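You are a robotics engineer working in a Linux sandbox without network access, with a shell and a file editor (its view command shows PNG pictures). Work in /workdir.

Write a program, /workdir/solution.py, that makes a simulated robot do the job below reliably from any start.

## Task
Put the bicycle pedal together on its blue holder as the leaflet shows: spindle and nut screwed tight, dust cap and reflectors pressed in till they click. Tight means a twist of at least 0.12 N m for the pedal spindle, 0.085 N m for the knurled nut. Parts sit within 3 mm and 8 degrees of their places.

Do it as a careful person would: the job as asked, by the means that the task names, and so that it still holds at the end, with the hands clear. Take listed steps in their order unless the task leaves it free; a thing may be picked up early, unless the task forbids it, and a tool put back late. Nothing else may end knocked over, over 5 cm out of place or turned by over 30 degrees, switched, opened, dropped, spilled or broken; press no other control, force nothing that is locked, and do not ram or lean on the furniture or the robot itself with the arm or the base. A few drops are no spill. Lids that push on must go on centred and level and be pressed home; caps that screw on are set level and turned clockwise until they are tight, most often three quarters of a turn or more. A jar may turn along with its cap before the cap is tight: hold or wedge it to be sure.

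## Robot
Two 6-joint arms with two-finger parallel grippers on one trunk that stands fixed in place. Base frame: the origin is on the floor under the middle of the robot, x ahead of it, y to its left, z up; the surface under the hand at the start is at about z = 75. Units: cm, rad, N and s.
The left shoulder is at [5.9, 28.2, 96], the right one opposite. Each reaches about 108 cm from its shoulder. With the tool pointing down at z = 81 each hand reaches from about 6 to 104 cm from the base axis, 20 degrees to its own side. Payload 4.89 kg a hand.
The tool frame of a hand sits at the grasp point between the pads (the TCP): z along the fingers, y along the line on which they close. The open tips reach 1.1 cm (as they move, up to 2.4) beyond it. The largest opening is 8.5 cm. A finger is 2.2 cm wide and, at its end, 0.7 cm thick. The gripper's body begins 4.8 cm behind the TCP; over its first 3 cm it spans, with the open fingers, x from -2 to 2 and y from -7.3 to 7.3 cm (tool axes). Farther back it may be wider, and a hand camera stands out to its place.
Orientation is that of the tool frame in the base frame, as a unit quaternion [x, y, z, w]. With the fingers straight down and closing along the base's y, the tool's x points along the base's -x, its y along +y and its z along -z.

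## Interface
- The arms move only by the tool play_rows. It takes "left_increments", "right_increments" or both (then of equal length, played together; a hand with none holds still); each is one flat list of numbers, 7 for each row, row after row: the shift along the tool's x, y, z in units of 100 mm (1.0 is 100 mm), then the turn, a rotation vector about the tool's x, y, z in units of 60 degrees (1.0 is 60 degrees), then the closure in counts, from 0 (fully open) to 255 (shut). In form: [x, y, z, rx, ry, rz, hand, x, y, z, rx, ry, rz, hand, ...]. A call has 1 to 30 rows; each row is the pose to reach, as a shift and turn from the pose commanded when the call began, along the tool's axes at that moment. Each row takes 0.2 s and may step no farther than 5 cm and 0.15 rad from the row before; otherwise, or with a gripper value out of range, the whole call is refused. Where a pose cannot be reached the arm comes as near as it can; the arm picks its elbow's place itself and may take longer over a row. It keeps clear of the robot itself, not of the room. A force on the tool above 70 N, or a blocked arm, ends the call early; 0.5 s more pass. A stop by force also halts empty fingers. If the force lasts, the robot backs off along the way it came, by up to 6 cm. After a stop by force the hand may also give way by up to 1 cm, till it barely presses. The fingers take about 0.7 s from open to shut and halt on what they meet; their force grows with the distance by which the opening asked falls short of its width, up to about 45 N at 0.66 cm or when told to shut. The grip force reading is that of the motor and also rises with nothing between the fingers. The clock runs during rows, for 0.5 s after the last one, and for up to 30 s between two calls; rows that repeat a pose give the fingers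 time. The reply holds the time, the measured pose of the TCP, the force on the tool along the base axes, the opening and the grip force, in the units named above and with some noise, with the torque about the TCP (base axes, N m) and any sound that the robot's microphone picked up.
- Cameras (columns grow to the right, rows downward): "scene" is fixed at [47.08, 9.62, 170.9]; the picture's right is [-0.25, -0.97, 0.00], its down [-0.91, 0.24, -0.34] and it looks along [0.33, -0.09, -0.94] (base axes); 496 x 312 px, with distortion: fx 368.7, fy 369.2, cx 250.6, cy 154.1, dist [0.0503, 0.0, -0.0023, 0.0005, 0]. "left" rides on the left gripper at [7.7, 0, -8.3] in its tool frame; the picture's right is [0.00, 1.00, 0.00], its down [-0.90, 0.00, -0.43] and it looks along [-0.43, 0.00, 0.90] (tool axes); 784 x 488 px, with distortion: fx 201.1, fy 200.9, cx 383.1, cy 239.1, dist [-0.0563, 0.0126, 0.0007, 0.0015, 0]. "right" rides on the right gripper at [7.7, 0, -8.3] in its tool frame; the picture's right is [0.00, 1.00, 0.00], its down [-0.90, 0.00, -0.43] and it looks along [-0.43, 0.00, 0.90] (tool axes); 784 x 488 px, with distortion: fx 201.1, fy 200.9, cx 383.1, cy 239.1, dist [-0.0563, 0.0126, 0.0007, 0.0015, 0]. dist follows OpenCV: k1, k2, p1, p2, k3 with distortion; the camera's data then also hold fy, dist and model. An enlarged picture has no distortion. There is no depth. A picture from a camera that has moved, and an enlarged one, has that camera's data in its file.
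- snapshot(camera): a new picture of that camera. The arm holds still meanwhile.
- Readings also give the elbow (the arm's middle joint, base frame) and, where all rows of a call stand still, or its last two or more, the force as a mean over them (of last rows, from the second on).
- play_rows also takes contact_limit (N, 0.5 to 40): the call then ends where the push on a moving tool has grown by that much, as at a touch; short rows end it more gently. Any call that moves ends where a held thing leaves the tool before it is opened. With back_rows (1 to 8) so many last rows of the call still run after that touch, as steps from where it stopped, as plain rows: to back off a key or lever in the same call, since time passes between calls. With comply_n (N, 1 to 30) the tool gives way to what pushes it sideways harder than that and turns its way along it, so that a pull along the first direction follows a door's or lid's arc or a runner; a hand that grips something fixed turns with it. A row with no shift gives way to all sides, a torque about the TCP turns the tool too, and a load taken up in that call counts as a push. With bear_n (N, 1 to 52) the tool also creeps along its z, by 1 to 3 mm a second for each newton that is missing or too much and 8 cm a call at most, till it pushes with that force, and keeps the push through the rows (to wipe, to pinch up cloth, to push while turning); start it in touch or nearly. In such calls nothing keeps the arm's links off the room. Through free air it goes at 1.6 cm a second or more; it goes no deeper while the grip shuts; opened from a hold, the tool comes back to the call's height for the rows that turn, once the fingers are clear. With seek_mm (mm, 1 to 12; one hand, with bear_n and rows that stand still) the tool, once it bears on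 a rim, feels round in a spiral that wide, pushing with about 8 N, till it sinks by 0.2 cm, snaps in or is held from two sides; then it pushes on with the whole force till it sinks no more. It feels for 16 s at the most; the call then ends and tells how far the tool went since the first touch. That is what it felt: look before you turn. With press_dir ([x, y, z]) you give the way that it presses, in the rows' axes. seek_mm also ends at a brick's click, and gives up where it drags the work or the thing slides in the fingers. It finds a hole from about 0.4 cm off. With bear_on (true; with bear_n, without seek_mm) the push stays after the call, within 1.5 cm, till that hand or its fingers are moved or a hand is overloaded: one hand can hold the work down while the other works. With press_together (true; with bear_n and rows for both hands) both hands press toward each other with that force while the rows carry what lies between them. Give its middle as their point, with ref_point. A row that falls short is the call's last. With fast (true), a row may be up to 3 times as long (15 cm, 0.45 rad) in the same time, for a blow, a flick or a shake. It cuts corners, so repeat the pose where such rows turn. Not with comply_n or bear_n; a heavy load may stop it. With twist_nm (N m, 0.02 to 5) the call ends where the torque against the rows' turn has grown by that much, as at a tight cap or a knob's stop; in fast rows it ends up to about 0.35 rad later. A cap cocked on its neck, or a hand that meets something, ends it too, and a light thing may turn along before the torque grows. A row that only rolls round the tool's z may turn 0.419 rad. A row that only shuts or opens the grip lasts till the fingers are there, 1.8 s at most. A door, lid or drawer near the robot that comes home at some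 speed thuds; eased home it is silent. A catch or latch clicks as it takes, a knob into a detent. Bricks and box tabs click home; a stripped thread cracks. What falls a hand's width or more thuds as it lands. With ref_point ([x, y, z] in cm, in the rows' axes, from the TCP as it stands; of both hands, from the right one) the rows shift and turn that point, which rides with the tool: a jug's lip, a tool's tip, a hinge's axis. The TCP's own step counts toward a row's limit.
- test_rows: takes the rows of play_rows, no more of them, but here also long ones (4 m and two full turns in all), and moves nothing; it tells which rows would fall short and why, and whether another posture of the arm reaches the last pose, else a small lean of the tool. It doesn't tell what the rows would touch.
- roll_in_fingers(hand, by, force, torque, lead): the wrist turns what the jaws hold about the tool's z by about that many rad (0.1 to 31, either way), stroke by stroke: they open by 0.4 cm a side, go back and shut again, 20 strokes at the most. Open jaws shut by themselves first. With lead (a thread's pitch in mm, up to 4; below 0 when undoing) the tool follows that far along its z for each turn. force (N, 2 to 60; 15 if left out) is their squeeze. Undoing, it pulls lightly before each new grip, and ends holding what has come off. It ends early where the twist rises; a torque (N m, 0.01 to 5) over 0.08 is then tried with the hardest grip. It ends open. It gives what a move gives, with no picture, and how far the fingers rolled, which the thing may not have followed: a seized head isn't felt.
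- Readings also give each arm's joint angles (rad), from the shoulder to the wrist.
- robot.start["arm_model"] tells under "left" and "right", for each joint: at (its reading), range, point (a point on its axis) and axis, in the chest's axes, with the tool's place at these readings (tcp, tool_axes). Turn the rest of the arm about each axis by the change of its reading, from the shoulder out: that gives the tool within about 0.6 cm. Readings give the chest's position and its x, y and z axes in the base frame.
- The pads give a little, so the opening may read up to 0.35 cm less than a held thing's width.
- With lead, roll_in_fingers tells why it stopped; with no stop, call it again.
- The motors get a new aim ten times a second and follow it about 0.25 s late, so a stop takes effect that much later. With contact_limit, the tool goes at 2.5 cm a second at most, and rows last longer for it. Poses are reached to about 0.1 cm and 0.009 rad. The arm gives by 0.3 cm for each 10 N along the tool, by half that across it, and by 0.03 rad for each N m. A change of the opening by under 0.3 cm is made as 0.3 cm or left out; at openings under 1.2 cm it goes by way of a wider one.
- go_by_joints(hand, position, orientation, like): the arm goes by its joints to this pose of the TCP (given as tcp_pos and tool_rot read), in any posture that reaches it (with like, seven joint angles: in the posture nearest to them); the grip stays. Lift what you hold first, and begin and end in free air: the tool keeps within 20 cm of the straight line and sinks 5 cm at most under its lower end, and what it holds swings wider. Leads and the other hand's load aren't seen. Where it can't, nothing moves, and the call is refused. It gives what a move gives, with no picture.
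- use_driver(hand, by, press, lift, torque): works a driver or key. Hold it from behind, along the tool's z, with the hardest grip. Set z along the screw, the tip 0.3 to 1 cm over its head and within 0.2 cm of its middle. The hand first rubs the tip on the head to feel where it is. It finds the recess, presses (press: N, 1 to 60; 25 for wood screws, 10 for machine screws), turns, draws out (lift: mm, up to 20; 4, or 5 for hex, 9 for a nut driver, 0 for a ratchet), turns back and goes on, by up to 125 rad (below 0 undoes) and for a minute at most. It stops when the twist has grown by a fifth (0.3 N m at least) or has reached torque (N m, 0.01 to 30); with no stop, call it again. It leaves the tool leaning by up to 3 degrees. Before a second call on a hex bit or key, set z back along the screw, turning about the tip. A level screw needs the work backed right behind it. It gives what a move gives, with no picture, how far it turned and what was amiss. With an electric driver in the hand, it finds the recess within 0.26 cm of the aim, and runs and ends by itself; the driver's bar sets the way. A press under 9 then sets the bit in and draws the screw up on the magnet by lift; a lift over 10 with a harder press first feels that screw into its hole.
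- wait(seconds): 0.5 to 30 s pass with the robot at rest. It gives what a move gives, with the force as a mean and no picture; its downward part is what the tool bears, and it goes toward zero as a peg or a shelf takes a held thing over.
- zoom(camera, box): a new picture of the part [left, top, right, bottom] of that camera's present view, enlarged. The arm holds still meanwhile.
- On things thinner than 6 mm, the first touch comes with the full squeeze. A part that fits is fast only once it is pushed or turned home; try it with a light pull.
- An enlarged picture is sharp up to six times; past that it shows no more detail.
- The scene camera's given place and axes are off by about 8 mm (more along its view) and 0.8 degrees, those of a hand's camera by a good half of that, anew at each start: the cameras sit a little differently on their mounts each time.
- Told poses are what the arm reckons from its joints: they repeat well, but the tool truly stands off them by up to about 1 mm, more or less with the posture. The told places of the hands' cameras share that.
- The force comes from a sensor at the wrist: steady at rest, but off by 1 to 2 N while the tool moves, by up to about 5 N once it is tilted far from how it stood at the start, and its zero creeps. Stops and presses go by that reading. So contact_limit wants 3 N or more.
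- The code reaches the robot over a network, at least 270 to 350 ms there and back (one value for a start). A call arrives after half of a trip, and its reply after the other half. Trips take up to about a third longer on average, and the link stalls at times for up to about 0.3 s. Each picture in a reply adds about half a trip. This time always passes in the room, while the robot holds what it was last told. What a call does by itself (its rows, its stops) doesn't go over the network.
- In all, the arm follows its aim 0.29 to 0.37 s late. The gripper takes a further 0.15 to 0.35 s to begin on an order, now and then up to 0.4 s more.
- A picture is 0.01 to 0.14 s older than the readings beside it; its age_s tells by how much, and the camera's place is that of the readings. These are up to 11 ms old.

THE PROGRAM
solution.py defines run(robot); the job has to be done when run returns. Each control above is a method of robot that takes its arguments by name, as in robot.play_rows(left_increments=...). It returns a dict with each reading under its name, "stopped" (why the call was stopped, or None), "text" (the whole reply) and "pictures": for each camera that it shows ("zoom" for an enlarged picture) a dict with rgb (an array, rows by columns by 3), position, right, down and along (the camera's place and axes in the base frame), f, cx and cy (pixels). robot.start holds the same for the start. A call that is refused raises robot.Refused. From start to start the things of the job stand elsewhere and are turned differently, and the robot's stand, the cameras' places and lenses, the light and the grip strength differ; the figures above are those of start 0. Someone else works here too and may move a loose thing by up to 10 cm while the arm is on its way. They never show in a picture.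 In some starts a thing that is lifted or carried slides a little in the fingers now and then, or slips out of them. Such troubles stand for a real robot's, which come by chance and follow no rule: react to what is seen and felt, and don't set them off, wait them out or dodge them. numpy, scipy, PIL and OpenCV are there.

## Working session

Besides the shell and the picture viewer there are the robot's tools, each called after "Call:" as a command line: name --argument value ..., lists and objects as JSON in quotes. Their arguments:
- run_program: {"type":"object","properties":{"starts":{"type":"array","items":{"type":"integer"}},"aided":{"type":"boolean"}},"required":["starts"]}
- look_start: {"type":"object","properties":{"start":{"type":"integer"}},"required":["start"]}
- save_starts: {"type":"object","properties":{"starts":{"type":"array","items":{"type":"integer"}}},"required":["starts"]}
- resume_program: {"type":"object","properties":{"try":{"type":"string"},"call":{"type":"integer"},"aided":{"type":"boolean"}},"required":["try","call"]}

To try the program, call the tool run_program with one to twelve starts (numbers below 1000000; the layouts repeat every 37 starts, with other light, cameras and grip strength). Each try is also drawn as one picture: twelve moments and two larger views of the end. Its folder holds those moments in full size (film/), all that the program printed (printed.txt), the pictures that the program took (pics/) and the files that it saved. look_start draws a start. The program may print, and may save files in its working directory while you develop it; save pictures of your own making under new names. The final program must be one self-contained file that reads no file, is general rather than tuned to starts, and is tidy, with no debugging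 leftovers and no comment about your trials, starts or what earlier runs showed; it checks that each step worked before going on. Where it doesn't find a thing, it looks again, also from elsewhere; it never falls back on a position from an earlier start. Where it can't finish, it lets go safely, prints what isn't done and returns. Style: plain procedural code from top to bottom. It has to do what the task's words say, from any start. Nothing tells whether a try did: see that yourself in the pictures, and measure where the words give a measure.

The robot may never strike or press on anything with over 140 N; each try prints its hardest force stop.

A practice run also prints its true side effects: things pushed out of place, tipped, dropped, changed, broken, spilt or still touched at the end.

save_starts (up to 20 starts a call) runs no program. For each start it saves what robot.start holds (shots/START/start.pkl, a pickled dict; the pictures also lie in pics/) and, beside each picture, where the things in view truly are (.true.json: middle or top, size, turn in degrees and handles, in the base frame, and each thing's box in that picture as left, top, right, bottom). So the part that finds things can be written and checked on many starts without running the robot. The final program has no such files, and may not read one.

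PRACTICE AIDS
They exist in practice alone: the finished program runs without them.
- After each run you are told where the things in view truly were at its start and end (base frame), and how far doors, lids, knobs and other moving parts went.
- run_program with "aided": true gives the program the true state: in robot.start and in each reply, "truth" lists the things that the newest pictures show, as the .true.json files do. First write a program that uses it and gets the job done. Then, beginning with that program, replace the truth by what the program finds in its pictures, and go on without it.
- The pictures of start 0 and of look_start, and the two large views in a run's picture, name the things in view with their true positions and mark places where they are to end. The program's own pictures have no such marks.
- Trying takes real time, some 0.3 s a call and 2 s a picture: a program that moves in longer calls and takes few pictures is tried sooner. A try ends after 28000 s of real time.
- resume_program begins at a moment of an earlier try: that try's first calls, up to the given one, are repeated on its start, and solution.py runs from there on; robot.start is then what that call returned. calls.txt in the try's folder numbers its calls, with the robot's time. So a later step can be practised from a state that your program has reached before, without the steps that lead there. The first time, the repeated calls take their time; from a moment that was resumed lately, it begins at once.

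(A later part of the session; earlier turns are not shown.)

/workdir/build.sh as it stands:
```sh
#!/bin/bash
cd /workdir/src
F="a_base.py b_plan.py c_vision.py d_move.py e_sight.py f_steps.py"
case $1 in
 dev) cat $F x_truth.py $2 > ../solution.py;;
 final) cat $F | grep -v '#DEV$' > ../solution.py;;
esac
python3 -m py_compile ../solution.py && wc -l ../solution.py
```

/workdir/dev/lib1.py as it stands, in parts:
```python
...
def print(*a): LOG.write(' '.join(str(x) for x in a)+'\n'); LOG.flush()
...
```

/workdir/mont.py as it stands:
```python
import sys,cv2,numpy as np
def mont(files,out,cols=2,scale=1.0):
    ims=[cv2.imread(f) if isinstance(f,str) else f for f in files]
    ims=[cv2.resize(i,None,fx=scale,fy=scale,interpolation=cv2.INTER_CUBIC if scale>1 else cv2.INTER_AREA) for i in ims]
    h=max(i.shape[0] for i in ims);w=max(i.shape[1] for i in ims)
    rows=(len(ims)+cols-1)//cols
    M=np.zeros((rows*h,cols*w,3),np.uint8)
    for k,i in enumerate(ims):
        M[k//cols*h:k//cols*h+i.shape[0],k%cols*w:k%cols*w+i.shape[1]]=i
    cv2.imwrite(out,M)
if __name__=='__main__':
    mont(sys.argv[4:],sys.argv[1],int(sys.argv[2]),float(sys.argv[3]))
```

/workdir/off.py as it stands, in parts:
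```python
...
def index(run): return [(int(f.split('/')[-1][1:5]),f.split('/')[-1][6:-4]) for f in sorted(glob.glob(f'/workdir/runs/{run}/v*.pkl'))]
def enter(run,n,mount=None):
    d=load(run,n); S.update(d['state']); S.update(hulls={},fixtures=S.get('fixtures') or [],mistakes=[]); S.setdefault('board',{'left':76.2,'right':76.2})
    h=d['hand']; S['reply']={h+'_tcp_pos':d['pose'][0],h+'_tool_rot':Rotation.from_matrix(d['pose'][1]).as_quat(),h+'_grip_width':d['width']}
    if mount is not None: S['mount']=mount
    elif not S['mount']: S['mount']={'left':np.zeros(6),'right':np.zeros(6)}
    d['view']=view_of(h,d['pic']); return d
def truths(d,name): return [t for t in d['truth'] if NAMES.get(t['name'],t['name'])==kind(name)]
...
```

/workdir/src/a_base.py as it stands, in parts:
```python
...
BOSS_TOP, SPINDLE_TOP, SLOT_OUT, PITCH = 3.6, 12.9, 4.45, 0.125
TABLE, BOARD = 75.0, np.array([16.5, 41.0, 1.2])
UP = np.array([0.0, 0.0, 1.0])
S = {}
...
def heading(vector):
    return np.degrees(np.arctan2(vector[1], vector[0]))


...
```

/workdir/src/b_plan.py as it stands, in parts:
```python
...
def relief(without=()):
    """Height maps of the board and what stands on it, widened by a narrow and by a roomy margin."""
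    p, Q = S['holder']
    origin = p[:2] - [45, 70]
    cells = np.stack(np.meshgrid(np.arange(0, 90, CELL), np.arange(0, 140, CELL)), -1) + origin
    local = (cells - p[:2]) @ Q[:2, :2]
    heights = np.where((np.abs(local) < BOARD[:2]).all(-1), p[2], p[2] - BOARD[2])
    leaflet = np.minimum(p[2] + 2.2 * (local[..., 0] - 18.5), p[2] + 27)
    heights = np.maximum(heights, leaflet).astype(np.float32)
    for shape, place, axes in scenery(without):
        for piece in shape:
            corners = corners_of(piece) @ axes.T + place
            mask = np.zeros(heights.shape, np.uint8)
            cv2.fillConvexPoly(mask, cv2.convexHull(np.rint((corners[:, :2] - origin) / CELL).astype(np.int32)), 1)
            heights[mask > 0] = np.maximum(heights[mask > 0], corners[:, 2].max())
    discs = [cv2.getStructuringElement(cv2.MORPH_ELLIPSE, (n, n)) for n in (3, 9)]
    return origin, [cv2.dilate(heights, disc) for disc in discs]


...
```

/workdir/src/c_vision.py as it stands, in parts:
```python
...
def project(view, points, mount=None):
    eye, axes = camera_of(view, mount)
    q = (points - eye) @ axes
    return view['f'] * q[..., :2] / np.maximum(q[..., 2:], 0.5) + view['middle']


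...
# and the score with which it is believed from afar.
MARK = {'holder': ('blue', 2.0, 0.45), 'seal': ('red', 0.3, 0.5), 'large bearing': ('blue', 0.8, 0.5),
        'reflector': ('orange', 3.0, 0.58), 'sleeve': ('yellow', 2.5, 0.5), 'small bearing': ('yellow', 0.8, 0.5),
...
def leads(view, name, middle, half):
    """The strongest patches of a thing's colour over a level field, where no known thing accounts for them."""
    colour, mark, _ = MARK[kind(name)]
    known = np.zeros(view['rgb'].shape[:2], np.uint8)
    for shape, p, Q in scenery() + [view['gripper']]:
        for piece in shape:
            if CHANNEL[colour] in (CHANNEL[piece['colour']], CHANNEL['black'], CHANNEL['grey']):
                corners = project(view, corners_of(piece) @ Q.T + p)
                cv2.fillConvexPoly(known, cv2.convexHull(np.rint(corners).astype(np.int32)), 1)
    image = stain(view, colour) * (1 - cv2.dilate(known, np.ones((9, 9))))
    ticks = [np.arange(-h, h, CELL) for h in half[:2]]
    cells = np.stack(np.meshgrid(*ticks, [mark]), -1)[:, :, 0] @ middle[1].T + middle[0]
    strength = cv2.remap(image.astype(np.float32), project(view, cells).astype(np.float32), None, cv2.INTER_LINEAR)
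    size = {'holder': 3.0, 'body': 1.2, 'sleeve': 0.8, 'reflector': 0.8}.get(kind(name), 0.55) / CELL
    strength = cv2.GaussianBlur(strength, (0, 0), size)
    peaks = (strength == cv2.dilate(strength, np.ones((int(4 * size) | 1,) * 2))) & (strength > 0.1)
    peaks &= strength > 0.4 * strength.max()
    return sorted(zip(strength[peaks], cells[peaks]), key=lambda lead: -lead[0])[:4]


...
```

```bash
cd /workdir; for s in 2 3 4 5 8 9 10 11 12 13 14 15; do echo "== $s"; grep -E "holder|calibrated|WRONG|nothing|STOPPED|text" runs/022_start$s/log.txt | cut -c1-220; done
```

```text
== 2
#3 t=5 holder 7 0.88 [83.6   4.36 76.78]
#21 t=34 calibrated right 6 [-0.51  0.39  0.29] [ 0.84  0.04 -0.48] [83.99  4.04 76.21  0.07] 0.85
#38 t=71 calibrated left 6 [-0.25  0.03  0.67] [-0.05 -0.16  0.24] [84.12  4.08 76.33 -0.44] 0.79
#39 t=71    truth holder:[84.0, 4.0, 78.0] z76.2 y-90 t0
== 3
#3 t=5 holder 13 0.94 [84.14  3.44 75.9 ]
#21 t=35 calibrated right 6 [ 0.24  0.08 -0.22] [-0.03  0.46 -0.11] [84.09  3.99 76.17 -0.09] 0.73
#40 t=73 calibrated left 6 [-0.05  0.14 -0.05] [-0.06 -0.26 -0.17] [84.03  3.96 76.19  0.32] 0.94
#41 t=73    truth holder:[84.0, 4.0, 78.0] z76.2 y-90 t0
== 4
#3 t=5 holder 7 0.88 [83.83  3.86 76.07]
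#21 t=34 calibrated right 6 [-0.02  0.21 -0.1 ] [-0.04  0.24 -0.12] [84.06  4.05 76.26  0.22] 0.96
#40 t=72 calibrated left 6 [ 0.3   0.18 -0.69] [ 0.07 -0.32  0.59] [83.96  4.   76.42 -0.25] 1.01
#42 t=97 hunt large bearing nothing
#44 t=99 hunt large bearing nothing
#51 t=112 hunt large bearing nothing
#53 t=116 hunt large bearing 57 0.43 [23.28  0.58 -0.26] up 0.0 err (([ 20.5 , -28.72,  -1.24]), 0, 0) | other 0.22 [23.22 -6.36 -0.56] WRONG
#56 t=125 hunt large bearing 15 0.24 [24.67 -2.13 -0.1 ] up 0.0 err (([ 21.27, -31.31,  -1.08]), 0, 0) | other 0.00 [24.67 -2.13 -0.1 ] WRONG
#59 t=128    truth holder:[84.0, 4.0, 78.0] z76.2 y-90 t0
== 5
#3 t=5 holder 19 0.92 [84.21  9.13 75.82]
#21 t=34 calibrated right 6 [-0.49  0.19 -0.43] [ 0.08  0.58 -0.48] [83.97  8.99 76.23  0.16] 0.96
#38 t=74 calibrated left 6 [ 0.13 -0.33 -0.57] [0.35 0.23 0.23] [83.94  8.87 76.22 -0.04] 1.03
#40 t=94 hunt large bearing nothing
#42 t=96 hunt large bearing nothing
#47 t=106 hunt large bearing nothing
#52 t=117 hunt large bearing 57 0.36 [ 22.52 -12.48  -0.1 ] up 0.0 err (([ 19.52, -42.01,  -1.28]), 0, 0) | other 0.36 [ 22.72 -19.25  -0.1 ] WRONG
#54 t=120 hunt large bearing 15 0.45 [22.54 -2.43 -0.1 ] up 0.0 err (([ 19.49, -31.96,  -1.28]), 0, 0) | other 0.00 [21.01 -4.67 -0.1 ] WRONG
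#57 t=129 hunt large bearing 43 0.20 [ 20.85 -10.8   -0.09] up 0.0 err (([ 17.82, -40.33,  -1.27]), 0, 0) | other 0.18 [ 27.15 -15.48  -0.39] WRONG
#61 t=137    truth holder:[84.0, 9.0, 78.0] z76.2 y-90 t0
== 8
#3 t=5 holder 13 0.95 [84.33  3.65 75.67]
#21 t=39 calibrated right 6 [ 0.13  0.06 -0.55] [0.19 0.21 0.49] [83.95  4.02 76.22  0.17] 0.61
#40 t=76 calibrated left 6 [ 0.28  0.04 -0.01] [0.16 0.18 0.13] [84.02  4.07 76.18  0.16] 0.8
#41 t=76    truth holder:[84.0, 4.0, 78.0] z76.2 y-90 t0
== 9
#3 t=5 holder 7 0.86 [84.68  3.95 75.79]
#21 t=37 calibrated right 6 [-0.28 -0.29 -0.93] [0.04 0.44 0.13] [83.92  4.02 76.29  0.11] 0.9
#40 t=76 calibrated left 6 [ 0.46 -0.04  0.79] [ 0.    0.56 -0.06] [84.15  4.22 76.44 -0.43] 0.84
#41 t=76    truth holder:[84.0, 4.0, 78.0] z76.2 y-90 t0
== 10
#3 t=5 holder 13 0.94 [84.24  3.91 76.83]
#21 t=34 calibrated right 6 [ 0.04 -0.76  0.08] [-0.19  0.02  0.06] [83.98  4.04 76.25  0.01] 0.71
#40 t=72 calibrated left 6 [0.48 0.03 0.78] [-0.79 -0.2   0.01] [84.06  4.   76.25 -0.29] 0.9
#41 t=72    truth holder:[84.0, 4.0, 78.0] z76.2 y-90 t0
== 11
#3 t=5 holder 13 0.86 [83.31 -1.16 77.15]
#23 t=36 calibrated right 8 [ 0.27 -0.04  0.91] [ 0.15 -0.26 -0.  ] [84.05 -0.95 76.29 -0.03] 0.8
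#42 t=73 calibrated left 6 [-0.55 -0.15 -0.25] [ 0.11 -0.7   0.37] [84.1  -0.98 76.33 -0.46] 0.96
#43 t=73    truth holder:[84.0, -1.0, 78.0] z76.2 y-90 t0
== 12
#3 t=6 holder 13 0.86 [84.13  3.77 76.01]
#21 t=36 calibrated right 6 [ 0.16 -0.05 -0.29] [ 0.02 -0.03  0.21] [84.03  4.01 76.22 -0.05] 0.98
#40 t=77 calibrated left 6 [-0.1   0.29  1.09] [0.01 0.28 0.68] [83.95  4.08 76.33 -0.12] 0.74
#41 t=77    truth holder:[84.0, 4.0, 78.0] z76.2 y-90 t0
== 13
#3 t=5 holder 13 0.72 [84.44 -0.87 75.96]
#21 t=36 calibrated right 6 [ 0.11 -0.18 -0.4 ] [ 0.27 -0.21 -0.24] [83.98 -0.89 76.14  0.14] 1.19
#40 t=75 calibrated left 6 [ 0.01  0.1  -0.11] [ 0.11  0.13 -0.3 ] [84.03 -1.02 76.22  0.33] 0.79
#41 t=75    truth holder:[84.0, -1.0, 78.0] z76.2 y-90 t0
== 14
#3 t=6 holder 13 0.93 [83.59  3.85 76.14]
#21 t=39 calibrated right 6 [-0.12  0.14  0.33] [-0.04  0.36  0.49] [83.99  4.02 76.2  -0.15] 0.79
#40 t=76 calibrated left 6 [ 0.08 -0.24 -0.08] [-0.51 -0.22  0.31] [83.97  3.96 76.26 -0.23] 1.32
#42 t=101 hunt large bearing nothing
#44 t=103 hunt large bearing nothing
#46 t=106 hunt large bearing nothing
#49 t=114 hunt large bearing nothing
#52 t=120 hunt large bearing nothing
#54 t=124 hunt large bearing 57 0.28 [ 24.22 -17.69  -0.1 ] up 0.0 err (([ 21.16, -47.13,  -1.24]), 0, 0) | other 0.24 [24.93 -6.45 -0.1 ] WRONG
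#56 t=127 hunt large bearing 15 0.51 [24.5  -0.68 -0.1 ] up 0.0 err (([ 21.49, -30.12,  -1.24]), 0, 0) | other 0.00 [23.4 -3.  -0.1] WRONG
#57 t=127    truth holder:[84.0, 4.0, 78.0] z76.2 y-90 t0
== 15
#3 t=4 holder 13 0.91 [84.36  8.63 75.38]
#21 t=34 calibrated right 6 [ 0.04  0.21 -0.91] [ 0.08  0.31 -0.1 ] [83.88  8.98 76.22  0.45] 0.82
#38 t=70 calibrated left 6 [ 0.54 -0.09 -0.52] [ 0.23 -0.13 -0.12] [83.93  9.05 76.22 -0.57] 0.93
#39 t=70    truth holder:[84.0, 9.0, 78.0] z76.2 y-90 t0
```

```bash
cd /workdir; for n in seal "large bearing" "reflector" sleeve "small bearing" cap spindle body nut; do echo "== $n"; for s in 2 3 4 5 8 9 10 11 12 13 14 15; do grep -E "hunt $n" runs/022_start$s/log.txt | sed "s/^/$s: /; s/hunt $n//; s/t=[0-9]* //" | cut -c1-150; done; done | grep -v "^$" | awk '{print}' | cut -c1-140
```

```text
== seal
2: #38  5 0.94 [-5.87 22.    1.  ] up 1.0 err (([0.26, 0.07, 0.12]), 0, 0) | other 0.00 [-5.87 22.    1.  ] 
3: #40  5 0.96 [-6.07 21.91  1.  ] up 1.0 err (([-0.04, -0.12, -0.02]), 0, 0) | other 0.00 [-6.07 21.91  1.  ] 
4: #40  5 0.92 [-5.96 22.    1.  ] up 1.0 err (([-0.  ,  0.  ,  0.21]), 0, 0) | other 0.00 [-5.96 22.    1.  ] 
5: #38  5 0.91 [-6.01 21.93  1.  ] up 1.0 err (([-0.07, -0.2 ,  0.01]), 0, 0) | other 0.00 [-6.01 21.93  1.  ] 
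8: #40  5 0.94 [-6.03 21.93  1.  ] up 1.0 err (([-0.01, -0.  , -0.03]), 0, 0) | other 0.00 [-6.03 21.93  1.  ] 
9: #40  5 0.93 [-5.9  21.96  1.  ] up 1.0 err (([0.25, 0.18, 0.23]), 0, 0) | other 0.00 [-5.9  21.96  1.  ] 
10: #40  5 0.91 [-5.95 21.95  1.  ] up 1.0 err (([ 0.11, -0.05,  0.04]), 0, 0) | other 0.00 [-5.95 21.95  1.  ] 
11: #42  5 0.94 [-5.88 22.08  1.  ] up 1.0 err (([0.22, 0.1 , 0.12]), 0, 0) | other 0.00 [-5.88 22.08  1.  ] 
12: #40  5 0.92 [-5.99 21.96  1.  ] up 1.0 err (([-0.03,  0.04,  0.12]), 0, 0) | other 0.00 [-5.99 21.96  1.  ] 
13: #40  5 0.93 [-6.11 21.87  1.  ] up 1.0 err (([-0.08, -0.15,  0.01]), 0, 0) | other 0.00 [-6.11 21.87  1.  ] 
14: #40  5 0.88 [-5.9  21.97  1.  ] up 1.0 err (([ 0.07, -0.08,  0.05]), 0, 0) | other 0.00 [-5.9  21.97  1.  ] 
15: #38  5 0.94 [-5.89 21.99  1.  ] up 1.0 err (([0.04, 0.04, 0.01]), 0, 0) | other 0.00 [-5.89 21.99  1.  ] 
== large bearing
2: #38  5 0.82 [ 3.05 28.95  0.8 ] up 1.0 err (([0.17, 0.03, 0.13]), 0, 0) | other 0.00 [ 3.05 28.95  0.8 ] 
3: #40  5 0.70 [ 3.03 28.97  0.8 ] up 1.0 err (([ 0.06, -0.07, -0.01]), 0, 0) | other 0.00 [ 3.03 28.97  0.8 ] 
4: #40  5 0.47 [ 2.97 29.    0.8 ] up 1.0 err (([-0.08,  0.  ,  0.22]), 0, 0) | other 0.00 [ 2.97 29.    0.8 ] 
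4: #42  nothing
4: #44  nothing
4: #46  15 0.39 [ 4.01 29.98  1.1 ] up 0.0 err (([0.68, 0.7 , 0.12]), 0, 0) | other 0.00 [ 4.01 29.98  1.1 ] 
4: #48  15 0.48 [ 3.54 28.98  0.  ] up 1.0 err (([ 0.5 , -0.03, -0.58]), 0, 0) | other 0.00 [ 3.54 28.98  0.  ] 
4: #51  nothing
4: #53  57 0.43 [23.28  0.58 -0.26] up 0.0 err (([ 20.5 , -28.72,  -1.24]), 0, 0) | other 0.22 [23.22 -6.36 -0.56] WRONG
4: #56  15 0.24 [24.67 -2.13 -0.1 ] up 0.0 err (([ 21.27, -31.31,  -1.08]), 0, 0) | other 0.00 [24.67 -2.13 -0.1 ] WRONG
4: #58  15 0.81 [ 3.11 29.39  0.  ] up 1.0 err (([ 0.07,  0.39, -0.58]), 0, 0) | other 0.00 [ 3.11 29.39  0.  ] 
5: #38  5 0.48 [ 3.   28.99  0.8 ] up 1.0 err (([-0.06, -0.14,  0.02]), 0, 0) | other 0.00 [ 3.   28.99  0.8 ] 
5: #40  nothing
5: #42  nothing
5: #44  15 0.43 [ 3.55 29.5   0.  ] up 1.0 err (([ 0.49,  0.37, -0.78]), 0, 0) | other 0.00 [ 3.55 29.5   0.  ] 
5: #47  nothing
5: #50  15 0.44 [ 3.6  29.02  0.  ] up 1.0 err (([ 0.54, -0.11, -0.78]), 0, 0) | other 0.00 [ 3.6  29.02  0.  ] 
5: #52  57 0.36 [ 22.52 -12.48  -0.1 ] up 0.0 err (([ 19.52, -42.01,  -1.28]), 0, 0) | other 0.36 [ 22.72 -19.25  -0.1 ] WRONG
5: #54  15 0.45 [22.54 -2.43 -0.1 ] up 0.0 err (([ 19.49, -31.96,  -1.28]), 0, 0) | other 0.00 [21.01 -4.67 -0.1 ] WRONG
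5: #57  43 0.20 [ 20.85 -10.8   -0.09] up 0.0 err (([ 17.82, -40.33,  -1.27]), 0, 0) | other 0.18 [ 27.15 -15.48  -0.39] WRONG
5: #60  15 0.77 [ 3.2 29.4  0. ] up 1.0 err (([ 0.14,  0.27, -0.78]), 0, 0) | other 0.00 [ 3.2 29.4  0. ] 
8: #40  5 0.61 [ 3.02 28.99  0.8 ] up 1.0 err (([ 0.04,  0.06, -0.02]), 0, 0) | other 0.00 [ 3.02 28.99  0.8 ] 
9: #40  15 0.63 [ 2.97 28.95  0.8 ] up 1.0 err (([0.11, 0.17, 0.24]), 0, 0) | other 0.03 [15.7  12.17  0.8 ] 
10: #40  5 0.63 [ 2.97 28.92  0.8 ] up 1.0 err (([ 0.03, -0.08,  0.05]), 0, 0) | other 0.00 [ 2.97 28.92  0.8 ] 
11: #42  5 0.68 [ 2.98 29.02  0.8 ] up 1.0 err (([0.08, 0.04, 0.13]), 0, 0) | other 0.00 [ 2.98 29.02  0.8 ] 
12: #40  7 0.75 [ 2.96 28.96  0.8 ] up 1.0 err (([-0.09,  0.04,  0.13]), 0, 0) | other 0.03 [  2.5  -10.51   0.8 ] 
13: #40  5 0.67 [ 2.97 28.96  0.8 ] up 1.0 err (([-0.  , -0.06,  0.02]), 0, 0) | other 0.00 [ 2.97 28.96  0.8 ] 
14: #40  3 0.34 [ 3.06 28.96  0.8 ] up 1.0 err (([ 0.03, -0.09,  0.06]), 0, 0) | other 0.00 [ 3.06 28.96  0.8 ] 
14: #42  nothing
14: #44  nothing
14: #46  nothing
14: #49  nothing
14: #52  nothing
14: #54  57 0.28 [ 24.22 -17.69  -0.1 ] up 0.0 err (([ 21.16, -47.13,  -1.24]), 0, 0) | other 0.24 [24.93 -6.45 -0.1 ] WRONG
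14: #56  15 0.51 [24.5  -0.68 -0.1 ] up 0.0 err (([ 21.49, -30.12,  -1.24]), 0, 0) | other 0.00 [23.4 -3.  -0.1] WRONG
15: #38  5 0.52 [ 2.97 28.95  0.8 ] up 1.0 err (([-0.1 , -0.01,  0.02]), 0, 0) | other 0.00 [ 2.97 28.95  0.8 ] 
== reflector
2: #38  1 97 0.94 [  8.22 -29.86   0.29] up 1.0 err (([-0.16,  0.22,  0.  ]), 0, -6) | other 0.94 [  3.26 -29.85   0.29] 
2: #38  2 73 0.94 [  3.26 -29.85   0.29] up 1.0 err (([-0.11,  0.23,  0.  ]), 0, -5) | other 0.64 [10.23 -1.68  0.4 ] 
3: #40  1 97 0.95 [  3.29 -29.8    0.39] up 1.0 err (([-0.18,  0.17, -0.04]), 0, -3) | other 0.94 [  8.26 -29.82   0.39] 
3: #40  2 73 0.94 [  8.26 -29.82   0.39] up 1.0 err (([-0.22,  0.14, -0.04]), 0, -4) | other 0.64 [ 8.79 -1.09  0.4 ] 
4: #40  1 85 0.90 [  8.56 -29.86   0.24] up 1.0 err (([0.02, 0.13, 0.05]), 0, -4) | other 0.89 [  3.54 -29.83   0.24] 
4: #40  2 61 0.89 [  3.54 -29.83   0.24] up 1.0 err (([-0.  ,  0.17,  0.05]), 0, -3) | other 0.62 [ 7.46 13.65  0.24] 
5: #38  1 97 0.96 [  3.45 -29.66   0.41] up 1.0 err (([-0.11,  0.21,  0.02]), 0, -4) | other 0.95 [  8.4  -29.65   0.41] 
5: #38  2 73 0.95 [  8.4  -29.65   0.41] up 1.0 err (([-0.16,  0.22,  0.02]), 0, -6) | other 0.65 [ 8.81 -1.98  0.41] 
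8: #40  1 73 0.97 [  3.34 -29.93   0.44] up 1.0 err (([-0.14,  0.13,  0.01]), 0, -4) | other 0.95 [  8.31 -29.94   0.44] 
8: #40  2 49 0.95 [  8.31 -29.94   0.44] up 1.0 err (([-0.17,  0.13,  0.01]), 0, -5) | other 0.62 [ 3.85 18.21  0.4 ] 
9: #40  1 85 0.93 [  3.1  -29.95   0.24] up 1.0 err (([-0.25,  0.27,  0.08]), 0, -6) | other 0.90 [  8.05 -29.96   0.24] 
9: #40  2 61 0.90 [  8.05 -29.96   0.24] up 1.0 err (([-0.31,  0.27,  0.08]), 0, -7) | other 0.63 [-1.1  20.88  0.4 ] 
10: #40  1 85 0.96 [  3.2  -29.72   0.4 ] up 1.0 err (([-0.24,  0.28,  0.04]), 0, -4) | other 0.95 [  8.15 -29.73   0.4 ] 
10: #40  2 61 0.95 [  8.15 -29.73   0.4 ] up 1.0 err (([-0.29,  0.27,  0.04]), 0, -6) | other 0.65 [13.31 17.6   0.4 ] 
11: #42  1 109 0.95 [  3.35 -29.87   0.36] up 1.0 err (([-0.05,  0.15,  0.08]), 0, -7) | other 0.92 [  8.33 -29.9    0.36] 
11: #42  2 85 0.92 [  8.33 -29.9    0.36] up 1.0 err (([-0.07,  0.12,  0.08]), 0, -9) | other 0.66 [ 11.95 -10.26   0.36] 
12: #40  1 97 0.94 [  8.3  -29.91   0.3 ] up 1.0 err (([-0.25,  0.17,  0.01]), 0, -7) | other 0.93 [  3.34 -29.89   0.3 ] 
12: #40  2 73 0.93 [  3.34 -29.89   0.3 ] up 1.0 err (([-0.21,  0.19,  0.01]), 0, -5) | other 0.67 [13.15  2.72  0.4 ] 
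13: #40  1 97 0.88 [  8.35 -29.67   0.32] up 1.0 err (([-0.12,  0.31, -0.07]), 0, -5) | other 0.87 [  3.36 -29.64   0.32] 
13: #40  2 73 0.87 [  3.36 -29.64   0.32] up 1.0 err (([-0.11,  0.34, -0.07]), 0, -4) | other 0.61 [5.34 7.26 0.4 ] 
14: #40  1 97 0.97 [  3.28 -29.74   0.34] up 1.0 err (([-0.25,  0.22, -0.01]), 0, -6) | other 0.95 [  8.23 -29.76   0.34] 
14: #40  2 73 0.95 [  8.23 -29.76   0.34] up 1.0 err (([-0.3 ,  0.2 , -0.01]), 0, -6) | other 0.64 [13.29 16.47  0.4 ] 
15: #38  1 85 0.96 [  3.58 -30.04   0.4 ] up 1.0 err (([0.01, 0.01, 0.01]), 0, -4) | other 0.93 [  8.59 -30.03   0.4 ] 
15: #38  2 61 0.93 [  8.59 -30.03   0.4 ] up 1.0 err (([0.02, 0.01, 0.01]), 0, -5) | other 0.61 [ 3.66 21.    0.4 ] 
== sleeve
2: #38  6 0.74 [12.04 -3.43 -0.11] up 1.0 err (([ 0.07,  0.05, -0.01]), 0, 0) | other 0.00 [12.04 -3.43 -0.11] 
3: #40  5 0.78 [10.19 -2.77 -0.01] up 1.0 err (([ 0.12, -0.01, -0.05]), 0, 0) | other 0.00 [10.19 -2.77 -0.01] 
4: #40  6 0.80 [ 8.83 14.96 -0.16] up 1.0 err (([-0.01,  0.06,  0.04]), 0, 0) | other 0.26 [ -7.3  -14.93  -0.16] 
5: #38  5 0.71 [10.52 -0.15  0.01] up 1.0 err (([-0.04,  0.12,  0.01]), 0, 0) | other 0.00 [10.52 -0.15  0.01] 
8: #40  5 0.75 [ 5.02 18.7   0.  ] up 1.0 err (([-0.05,  0.07, -0.04]), 0, 0) | other 0.22 [ -7.39 -15.05   0.04] 
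9: #40  5 0.73 [-0.18 21.09  0.  ] up 1.0 err (([0.26, 0.12, 0.22]), 0, 0) | other 0.23 [ -7.56 -15.2   -0.16] 
10: #40  5 0.74 [15.24 16.89  0.  ] up 1.0 err (([-0.  , -0.11,  0.03]), 0, 0) | other 0.19 [ -7.45 -14.87   0.  ] 
11: #42  5 0.70 [13.89 -9.12 -0.04] up 1.0 err (([0.29, 0.1 , 0.07]), 0, 0) | other 0.00 [13.89 -9.12 -0.04] 
12: #40  5 0.61 [15.03  1.21  0.  ] up 1.0 err (([-0.12,  0.08,  0.11]), 0, 0) | other 0.00 [15.03  1.21  0.  ] 
13: #40  5 0.84 [6.74 7.05 0.  ] up 1.0 err (([ 0.18, -0.07,  0.  ]), 0, 0) | other 0.00 [ 5.04  4.88 -0.08] 
14: #40  5 0.69 [15.22 17.14 -0.06] up 1.0 err (([-0.01,  0.1 , -0.02]), 0, 0) | other 0.24 [ -7.31 -14.88  -0.06] 
15: #38  5 0.79 [ 4.69 21.76  0.  ] up 1.0 err (([-0.18,  0.01,  0.  ]), 0, 0) | other 0.25 [ -7.45 -15.2    0.  ] 
== small bearing
2: #38  7 0.73 [ -6.13 -12.98   0.8 ] up 1.0 err (([-0.01,  0.09,  0.13]), 0, 0) | other 0.00 [ -6.13 -12.98   0.8 ] 
3: #40  7 0.84 [ -5.94 -12.99   0.79] up 1.0 err (([ 0.09, -0.03, -0.03]), 0, 0) | other 0.00 [ -5.94 -12.99   0.79] 
4: #40  7 0.82 [ -5.84 -13.01   0.64] up 1.0 err (([ 0.12, -0.01,  0.06]), 0, 0) | other 0.00 [ -5.84 -13.01   0.64] 
5: #38  7 0.75 [ -5.9  -12.87   0.81] up 1.0 err (([ 0.04, -0.  ,  0.03]), 0, 0) | other 0.00 [ -5.9  -12.87   0.81] 
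8: #40  7 0.89 [ -6.03 -13.09   0.84] up 1.0 err (([-0.01, -0.03,  0.02]), 0, 0) | other 0.00 [ -6.03 -13.09   0.84] 
9: #40  7 0.66 [ -6.14 -12.99   0.8 ] up 1.0 err (([0.01, 0.24, 0.24]), 0, 0) | other 0.00 [ -6.14 -12.99   0.8 ] 
10: #40  7 0.79 [ -6.05 -12.97   0.8 ] up 1.0 err (([0.01, 0.03, 0.05]), 0, 0) | other 0.00 [ -6.05 -12.97   0.8 ] 
11: #42  7 0.66 [ -6.15 -12.92   0.8 ] up 1.0 err (([-0.06,  0.09,  0.13]), 0, 0) | other 0.00 [ -6.15 -12.92   0.8 ] 
12: #40  7 0.68 [ -6.05 -13.02   0.8 ] up 1.0 err (([-0.1 ,  0.06,  0.13]), 0, 0) | other 0.00 [ -6.05 -13.02   0.8 ] 
13: #40  9 0.71 [ -5.85 -13.15   0.8 ] up 1.0 err (([ 0.18, -0.17,  0.02]), 0, 0) | other 0.02 [  5.66 -31.7    0.72] 
14: #40  7 0.82 [ -5.96 -12.91   0.74] up 1.0 err (([0.01, 0.05, 0.  ]), 0, 0) | other 0.00 [ -5.96 -12.91   0.74] 
15: #38  7 0.83 [ -5.92 -13.16   0.8 ] up 1.0 err (([ 0.01, -0.12,  0.02]), 0, 0) | other 0.00 [ -5.92 -13.16   0.8 ] 
== cap
2: #38  14 0.82 [-12.     0.36  -0.11] up 1.0 err (([ 0.02,  0.04, -0.  ]), 0, 0) | other 0.66 [ 15.71 -14.54  -0.11] 
3: #40  17 0.87 [-10.44 -33.34  -0.01] up 1.0 err (([ 0.09,  0.02, -0.04]), 0, 0) | other 0.52 [15.07  5.65 -0.01] 
4: #40  17 0.85 [-10.38  -3.02  -0.16] up 1.0 err (([ 0.07, -0.02,  0.04]), 0, 0) | other 0.60 [17.79 -3.43 -0.16] 
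5: #38  17 0.88 [-14.64 -25.58   0.01] up 1.0 err (([ 0.1 , -0.01,  0.02]), 0, 0) | other 0.53 [ 13.32 -12.41   0.01] 
8: #40  16 0.82 [-15.84 -28.88   0.04] up 1.0 err (([-0.01, -0.01,  0.01]), 0, 0) | other 0.50 [ 8.76 -5.4   0.  ] 
9: #40  15 0.85 [-14.94 -31.75  -0.16] up 1.0 err (([ 0.01, -0.03,  0.07]), 0, 0) | other 0.51 [ 12.71 -23.15   0.  ] 
10: #40  16 0.72 [-15.77  -0.13   0.  ] up 1.0 err (([-0.01,  0.07,  0.03]), 0, 0) | other 0.57 [10.57  6.81  0.  ] 
11: #42  15 0.92 [ -7.3  -36.66  -0.04] up 1.0 err (([0.1 , 0.06, 0.08]), 0, 0) | other 0.52 [ 4.47 14.07  0.  ] 
12: #40  17 0.88 [ -7.42 -34.24  -0.1 ] up 1.0 err (([0.03, 0.03, 0.01]), 0, 0) | other 0.64 [ 4.22 -8.49 -0.1 ] 
13: #40  17 0.87 [-13.83 -13.29  -0.08] up 1.0 err (([ 0.  ,  0.09, -0.08]), 0, 0) | other 0.50 [ 11.35 -14.39   0.  ] 
14: #40  15 0.94 [-10.84  -9.17  -0.06] up 1.0 err (([ 0.04,  0.09, -0.01]), 0, 0) | other 0.54 [15.52 -4.2   0.  ] 
15: #38  16 0.93 [-10.06 -12.15   0.  ] up 1.0 err (([-0.23, -0.2 ,  0.01]), 0, 0) | other 0.58 [  5.18 -13.18   0.  ] 
== spindle
2: #38  57 0.80 [ 3.17 14.95  0.6 ] up 1.0 err (([0.29, 0.03, 0.15]), 0, 28) | other 0.37 [ 13.54 -14.45   0.6 ] 
3: #40  61 0.79 [ 3.05 15.01  0.6 ] up 1.0 err (([ 0.08, -0.03,  0.01]), 0, -29) | other 0.41 [15.51  7.26 -0.01] 
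4: #40  65 0.73 [ 3.11 14.98  0.6 ] up 1.0 err (([ 0.07, -0.02,  0.24]), 0, -24) | other 0.53 [17.6  -3.83  0.44] 
5: #38  61 0.70 [ 3.06 15.27  0.61] up 1.0 err (([-0.  ,  0.14,  0.06]), 0, 25) | other 0.52 [ 10.77 -11.22   0.  ] 
8: #40  65 0.80 [ 2.92 15.    0.64] up 1.0 err (([-0.05,  0.07,  0.05]), 0, -15) | other 0.39 [ 8.59 -6.21  0.64] 
9: #40  53 0.73 [ 3.11 14.93  0.6 ] up 1.0 err (([0.26, 0.15, 0.27]), 0, 29) | other 0.47 [  9.7  -14.22   0.44] 
10: #40  61 0.75 [ 3.02 15.17  0.6 ] up 1.0 err (([0.08, 0.17, 0.07]), 0, 30) | other 0.65 [16.13  6.61  0.6 ] 
11: #42  57 0.77 [ 3.18 15.01  0.6 ] up 1.0 err (([0.27, 0.03, 0.16]), 0, -23) | other 0.37 [  6.39 -19.49  -0.04] 
12: #40  65 0.77 [ 3.06 14.98  0.6 ] up 1.0 err (([0.01, 0.06, 0.15]), 0, -28) | other 0.37 [ 0.57 -8.5  -0.1 ] 
13: #40  65 0.80 [ 2.97 15.01  0.6 ] up 1.0 err (([ 0.  , -0.02,  0.05]), 0, 28) | other 0.56 [ 12.46 -10.95   0.6 ] 
14: #40  65 0.74 [ 3.21 15.23  0.54] up 1.0 err (([0.18, 0.19, 0.03]), 0, -29) | other 0.38 [15.26 -3.01  0.6 ] 
15: #38  57 0.76 [ 2.88 14.92  0.6 ] up 1.0 err (([-0.19, -0.04,  0.05]), 0, -29) | other 0.32 [  4.83 -13.36   0.6 ] 
== body
2: #38  43 0.62 [ 15.71 -16.17  -0.11] up 1.0 err (([-0.07,  0.11,  0.06]), 0, 1) | other 0.28 [ 17.46 -14.07   0.  ] 
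3: #40  61 0.67 [15.4   4.47  0.  ] up 1.0 err (([ 0.23, -0.07,  0.04]), 0, 0) | other 0.38 [13.33 -0.82 -0.01] 
4: #40  79 0.65 [12.06 -4.63 -0.16] up 1.0 err (([-0.08,  0.07,  0.11]), 0, 1) | other 0.33 [13.36 -1.34 -0.16] 
5: #38  37 0.65 [  8.9  -11.77   0.01] up 1.0 err (([-0.06,  0.1 ,  0.08]), 0, 2) | other 0.34 [ 13.63 -14.02   0.  ] 
8: #40  49 0.68 [ 7.84 -4.45  0.04] up 1.0 err (([-0.14,  0.02,  0.07]), 0, 0) | other 0.34 [ 5.7  -2.89  0.  ] 
9: #40  43 0.59 [  8.53 -18.12   0.  ] up 1.0 err (([-0.02,  0.1 ,  0.29]), 0, 1) | other 0.29 [16.55 -6.81 -0.16] 
10: #40  61 0.60 [11.01  7.11  0.  ] up 1.0 err (([-0.03, -0.09,  0.1 ]), 0, -1) | other 0.32 [15.4   7.45  0.  ] 
11: #42  37 0.62 [  5.2  -21.76   0.  ] up 1.0 err (([-0.2 ,  0.05,  0.18]), 0, -1) | other 0.32 [  7.33 -20.33  -0.04] 
12: #40  55 0.56 [ 0.8  -8.89 -0.1 ] up 1.0 err (([-0.04, -0.01,  0.07]), 0, -1) | other 0.27 [-0.91 -6.62  0.  ] 
13: #40  97 0.69 [ 11.4  -14.36   0.  ] up 1.0 err (([0.14, 0.01, 0.07]), 0, 0) | other 0.35 [ 11.9  -17.71   0.  ] 
14: #40  67 0.65 [14.58 -7.8  -0.06] up 1.0 err (([-0.05, -0.04,  0.05]), 0, -1) | other 0.37 [ 17.82 -11.57   0.  ] 
15: #38  37 0.70 [  1.33 -12.79   0.  ] up 1.0 err (([-0.04, -0.05,  0.07]), 0, 0) | other 0.32 [ -1.43 -13.17   0.  ] 
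== nut
2: #38  7 0.52 [ -6.17 -21.1    0.49] up 1.0 err (([-0.05, -0.03,  0.05]), 0, 0) | other 0.10 [  5.97 -16.89   0.6 ] 
3: #40  13 0.66 [ -5.97 -20.99   0.59] up 1.0 err (([ 0.05, -0.03,  0.01]), 0, 0) | other 0.16 [  6.37 -16.94   0.6 ] 
4: #40  13 0.69 [ -5.99 -21.03   0.44] up 1.0 err (([-0.03, -0.03,  0.09]), 0, 0) | other 0.37 [ 3.28 29.01  0.6 ] 
5: #38  9 0.55 [ -6.05 -20.97   0.61] up 1.0 err (([-0.11, -0.1 ,  0.07]), 0, 0) | other 0.42 [ 3.   29.06  0.6 ] 
8: #40  17 0.59 [ -6.05 -21.06   0.64] up 1.0 err (([-0.03,  0.01,  0.06]), 0, 0) | other 0.09 [-15.    -4.09   0.6 ] 
9: #40  5 0.50 [ -6.27 -21.29   0.44] up 1.0 err (([-0.12, -0.07,  0.12]), 0, 0) | other 0.00 [ -6.27 -21.29   0.44] 
10: #40  11 0.48 [ -6.11 -21.     0.6 ] up 1.0 err (([-0.05, -0.  ,  0.08]), 0, 0) | other 0.11 [  5.9 -16.8   0.6] 
11: #42  7 0.45 [ -6.05 -20.92   0.56] up 1.0 err (([0.05, 0.1 , 0.13]), 0, 0) | other 0.19 [ -1.19 -40.18   0.56] 
12: #40  15 0.50 [ -6.   -20.99   0.5 ] up 1.0 err (([-0.05,  0.09,  0.06]), 0, 0) | other 0.06 [-14.53  -4.03   0.6 ] 
13: #40  15 0.64 [ -6.04 -20.91   0.52] up 1.0 err (([-0.  ,  0.07, -0.03]), 0, 0) | other 0.12 [-15.02  -4.17   0.6 ] 
14: #40  9 0.54 [ -6.   -20.96   0.54] up 1.0 err (([-0.03, -0.  ,  0.04]), 0, 0) | other 0.39 [ 3.13 29.25  0.6 ] 
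15: #38  11 0.63 [ -6.13 -21.22   0.6 ] up 1.0 err (([-0.2 , -0.17,  0.06]), 0, 0) | other 0.12 [-15.16   3.8    0.6 ] 
```

```bash
cd /workdir; cat off.py vw.py; ls runs/022_start14 runs/022_start14/pics | head -80
```

```text
# offline harness
import sys,glob,time,pickle
sys.path.insert(0,'/workdir')
from vw import load
from mont import mont
exec(''.join(open('/workdir/src/'+f).read() for f in ('a_base.py','b_plan.py','c_vision.py','d_move.py','e_sight.py','f_steps.py')))
np.set_printoptions(precision=2, suppress=True, linewidth=220)
NAMES={'seal ring':'seal','spacer sleeve':'sleeve','pedal body':'body','pedal spindle':'spindle','knurled nut':'nut','dust cap':'cap','pedal reflector':'reflector','pedal holder':'holder'}
D={}
def note(*a): print(*a)
def index(run): return [(int(f.split('/')[-1][1:5]),f.split('/')[-1][6:-4]) for f in sorted(glob.glob(f'/workdir/runs/{run}/v*.pkl'))]
def enter(run,n,mount=None):
    d=load(run,n); S.update(d['state']); S.update(hulls={},fixtures=S.get('fixtures') or [],mistakes=[]); S.setdefault('board',{'left':76.2,'right':76.2})
    h=d['hand']; S['reply']={h+'_tcp_pos':d['pose'][0],h+'_tool_rot':Rotation.from_matrix(d['pose'][1]).as_quat(),h+'_grip_width':d['width']}
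    if mount is not None: S['mount']=mount
    elif not S['mount']: S['mount']={'left':np.zeros(6),'right':np.zeros(6)}
    d['view']=view_of(h,d['pic']); return d
def truths(d,name): return [t for t in d['truth'] if NAMES.get(t['name'],t['name'])==kind(name)]
def overlay(view,things,others=(),sc=1,label='',sp=None):
    im=cv2.resize((255*(view['rgb'][...,::-1]/255.)**0.8).astype(np.uint8),None,fx=sc,fy=sc,interpolation=cv2.INTER_CUBIC)
    if things:
        e=outline(view,things,list(others),sp or 6*pixel_size(view,things[0][1]))
        for (u,v),s in zip(project(view,e['points']),e['sign']): cv2.circle(im,(int(round((u+.5)*sc-.5)),int(round((v+.5)*sc-.5))),1,(255,0,255) if s else (0,255,0),-1)
    im=im[::-1,::-1].copy(); cv2.putText(im,label,(5,22),0,0.7,(255,255,0),2); return im
def cal(run,tag='cal'):
    out={}; M={'left':np.zeros(6),'right':np.zeros(6)}
    for h in SIDE:
        ds=[d for d in (enter(run,n,M) for n,t in index(run) if t in tag.split(',')) if d['hand']==h]
        S['holder']=ds[0]['state']['holder']; t0=time.time()
        ok=calibrate(h,[d['view'] for d in ds]); out[h]=(S['holder'],ds)
    return M,out
import sys,glob,cv2,pickle,numpy as np
from mont import mont
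def load(run,n):
    f=glob.glob(f'/workdir/runs/{run}/v{int(n):04d}_*.pkl')[0]; d=pickle.load(open(f,'rb'))
    g=sorted(glob.glob(f'/workdir/runs/{run}/pics/*_zoom.png'),key=lambda x:int(x.split('/')[-1].split('_')[0]))[sorted(glob.glob(f'/workdir/runs/{run}/v*.pkl')).index(f)]
    d['pic']['rgb']=cv2.imread(g)[...,::-1].copy(); return d
if __name__=='__main__':
    cols,sc=int(sys.argv[1]),float(sys.argv[2]); ims=[]
    for a in sys.argv[3:]:
        if '_' in a: run=a; continue
        d=load(run,a); im=d['pic']['rgb'][::-1,::-1,::-1].copy(); cv2.putText(im,f"{run[4:]} {a} {d['tag']}",(5,24),0,0.8,(255,0,255),2); ims.append(im)
    mont(ims,'/workdir/pics/m.png',cols,sc)
runs/022_start14:
calls.txt
film
film.png
log.txt
moves.txt
pics
printed.txt
solution.py
v0003_overlook.pkl
v0005_overlook.pkl
v0007_overlook.pkl
v0009_gauge.pkl
v0011_gauge.pkl
v0015_gauge.pkl
v0017_gauge.pkl
v0019_gauge.pkl
v0021_gauge.pkl
v0024_overlook.pkl
v0026_overlook.pkl
v0028_gauge.pkl
v0030_gauge.pkl
v0034_gauge.pkl
v0036_gauge.pkl
v0038_gauge.pkl
v0040_gauge.pkl
v0042_overlook.pkl
v0044_overlook.pkl
v0046_overlook.pkl
v0049_overlook.pkl
v0052_overlook.pkl
v0054_overlook.pkl
v0056_overlook.pkl

runs/022_start14/pics:
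000_left.json
000_left.png
000_right.json
000_right.png
000_scene.json
000_scene.png
004_zoom.json
004_zoom.png
006_zoom.json
006_zoom.png
009_zoom.json
009_zoom.png
011_zoom.json
011_zoom.png
014_zoom.json
014_zoom.png
019_zoom.json
019_zoom.png
022_zoom.json
022_zoom.png
024_zoom.json
024_zoom.png
027_zoom.json
027_zoom.png
031_zoom.json
031_zoom.png
034_zoom.json
034_zoom.png
036_zoom.json
036_zoom.png
039_zoom.json
039_zoom.png
044_zoom.json
044_zoom.png
046_zoom.json
046_zoom.png
049_zoom.json
049_zoom.png
051_zoom.json
051_zoom.png
054_zoom.json
054_zoom.png
056_zoom.json
056_zoom.png
058_zoom.json
```

```bash
cd /workdir; cat >> off.py <<'E'
def note_hunt(name,found):
    for sc,p,Q in sorted(found[1:],key=lambda f:-f[0])[:2]: print('  hunt',name,round(sc,2),p-S['holder'][0],Q[2,2].round(1),round(heading(Q[:,0])))
def note_sight(*a): pass
def note_held(*a): print('held',a[:4])
def true_brief(*a): return ''
def brief(*a): return ''
def true_of(*a): return None
E
cat > t9.py <<'E'
from off import *
ims=[]
for s in (2,3,4,5,14,15,8,9):
    run=f'022_start{s}'
    ns=[n for n,t in index(run) if t=='overlook']
    last=index(run)[-1][0]
    M=enter(run,last)['state']['mount']
    d=enter(run,ns[4],M); v=d['view']
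    t=truths(d,'large bearing')[0]
    u=project(v,np.array(t['centre'])).astype(int)
    im=d['pic']['rgb'][u[1]-24:u[1]+24,u[0]-24:u[0]+24]
    b=v['maps'][u[1]-24:u[1]+24,u[0]-24:u[0]+24,0]
    print(s,im.shape,b.max().round(2),v['rgb'][u[1]-24:u[1]+24,u[0]-24:u[0]+24].reshape(-1,3)[b.argmax()], np.median(v['rgb'].reshape(-1,3),0))
    ims.append(cv2.resize(im[::-1,::-1,::-1],None,fx=6,fy=6,interpolation=cv2.INTER_CUBIC))
mont(ims,'/workdir/pics/m.png',4,1)
E
python3 t9.py
```

```text
2 (48, 48, 3) 1.0 [ 53.06  74.52 128.1 ] [116.05 110.09  96.61]
3 (48, 48, 3) 0.93 [ 55.63  77.21 125.04] [124.82 114.21  94.12]
4 (48, 48, 3) 0.78 [ 81.76 103.16 162.24] [153.35 139.64 116.56]
5 (48, 48, 3) 0.9 [ 74.39  97.91 160.65] [142.55 134.96 115.89]
14 (48, 48, 3) 0.66 [ 72.67  87.63 132.9 ] [139.44 120.67  97.84]
15 (48, 48, 3) 0.85 [ 62.41  84.99 131.49] [131.89 121.77  96.31]
8 (48, 48, 3) 0.94 [ 82.84 113.94 183.52] [173.84 160.57 138.68]
9 (48, 48, 3) 1.0 [ 56.47  80.63 137.87] [111.85 110.45  97.95]
```

View /workdir/pics/m.png

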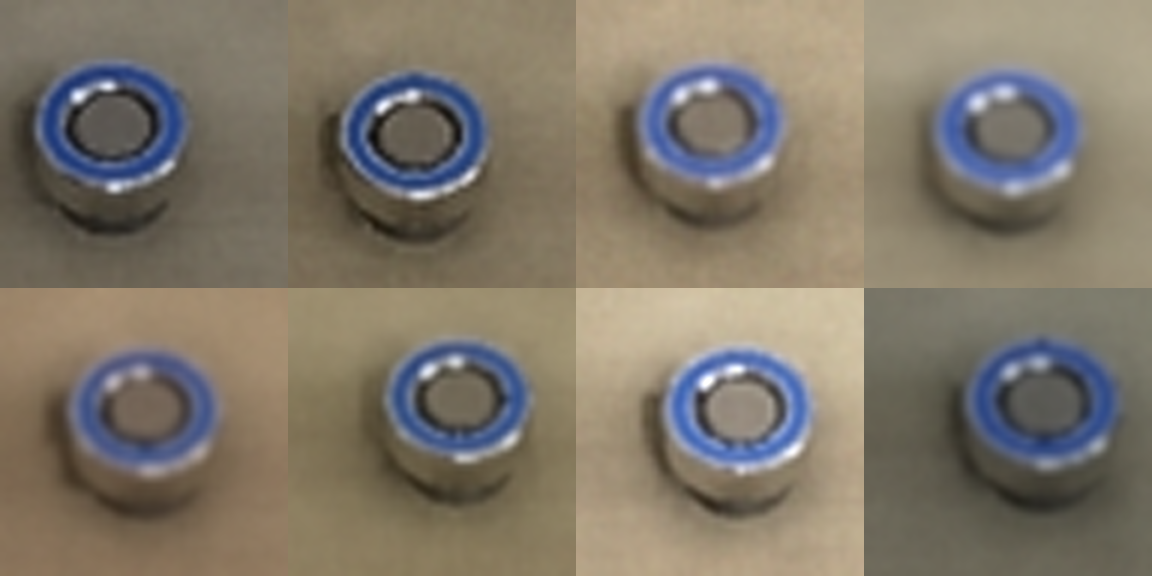

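```bash
cd /workdir; python3 - <<'E'
import re
f='src/c_vision.py'; s=open(f).read()
s=s.replace("""'large bearing': ('blue', 0.8, 0.5)""","""'large bearing': ('blue', 0.8, 0.27)""")
s=s.replace("""    peaks &= strength > 0.4 * strength.max()
""","""    if S['holder']:
        peaks &= (cells - S['holder'][0]) @ S['holder'][1][:, 0] < LEAFLET
    peaks &= strength > 0.4 * (strength * peaks).max()
""")
open(f,'w').write(s)
f='src/a_base.py'; s=open(f).read()
s=s.replace("""TABLE, BOARD = 75.0, np.array([16.5, 41.0, 1.2])""","""# The board's half length, half width and thickness, and how far behind its middle the leaflet stands.
TABLE, BOARD, LEAFLET = 75.0, np.array([16.5, 41.0, 1.2]), 18.5""")
open(f,'w').write(s)
f='src/b_plan.py'; s=open(f).read()
s=s.replace("(local[..., 0] - 18.5)","(local[..., 0] - LEAFLET)")
open(f,'w').write(s)
E
./build.sh dev
```

```text
1558 ../solution.py
```

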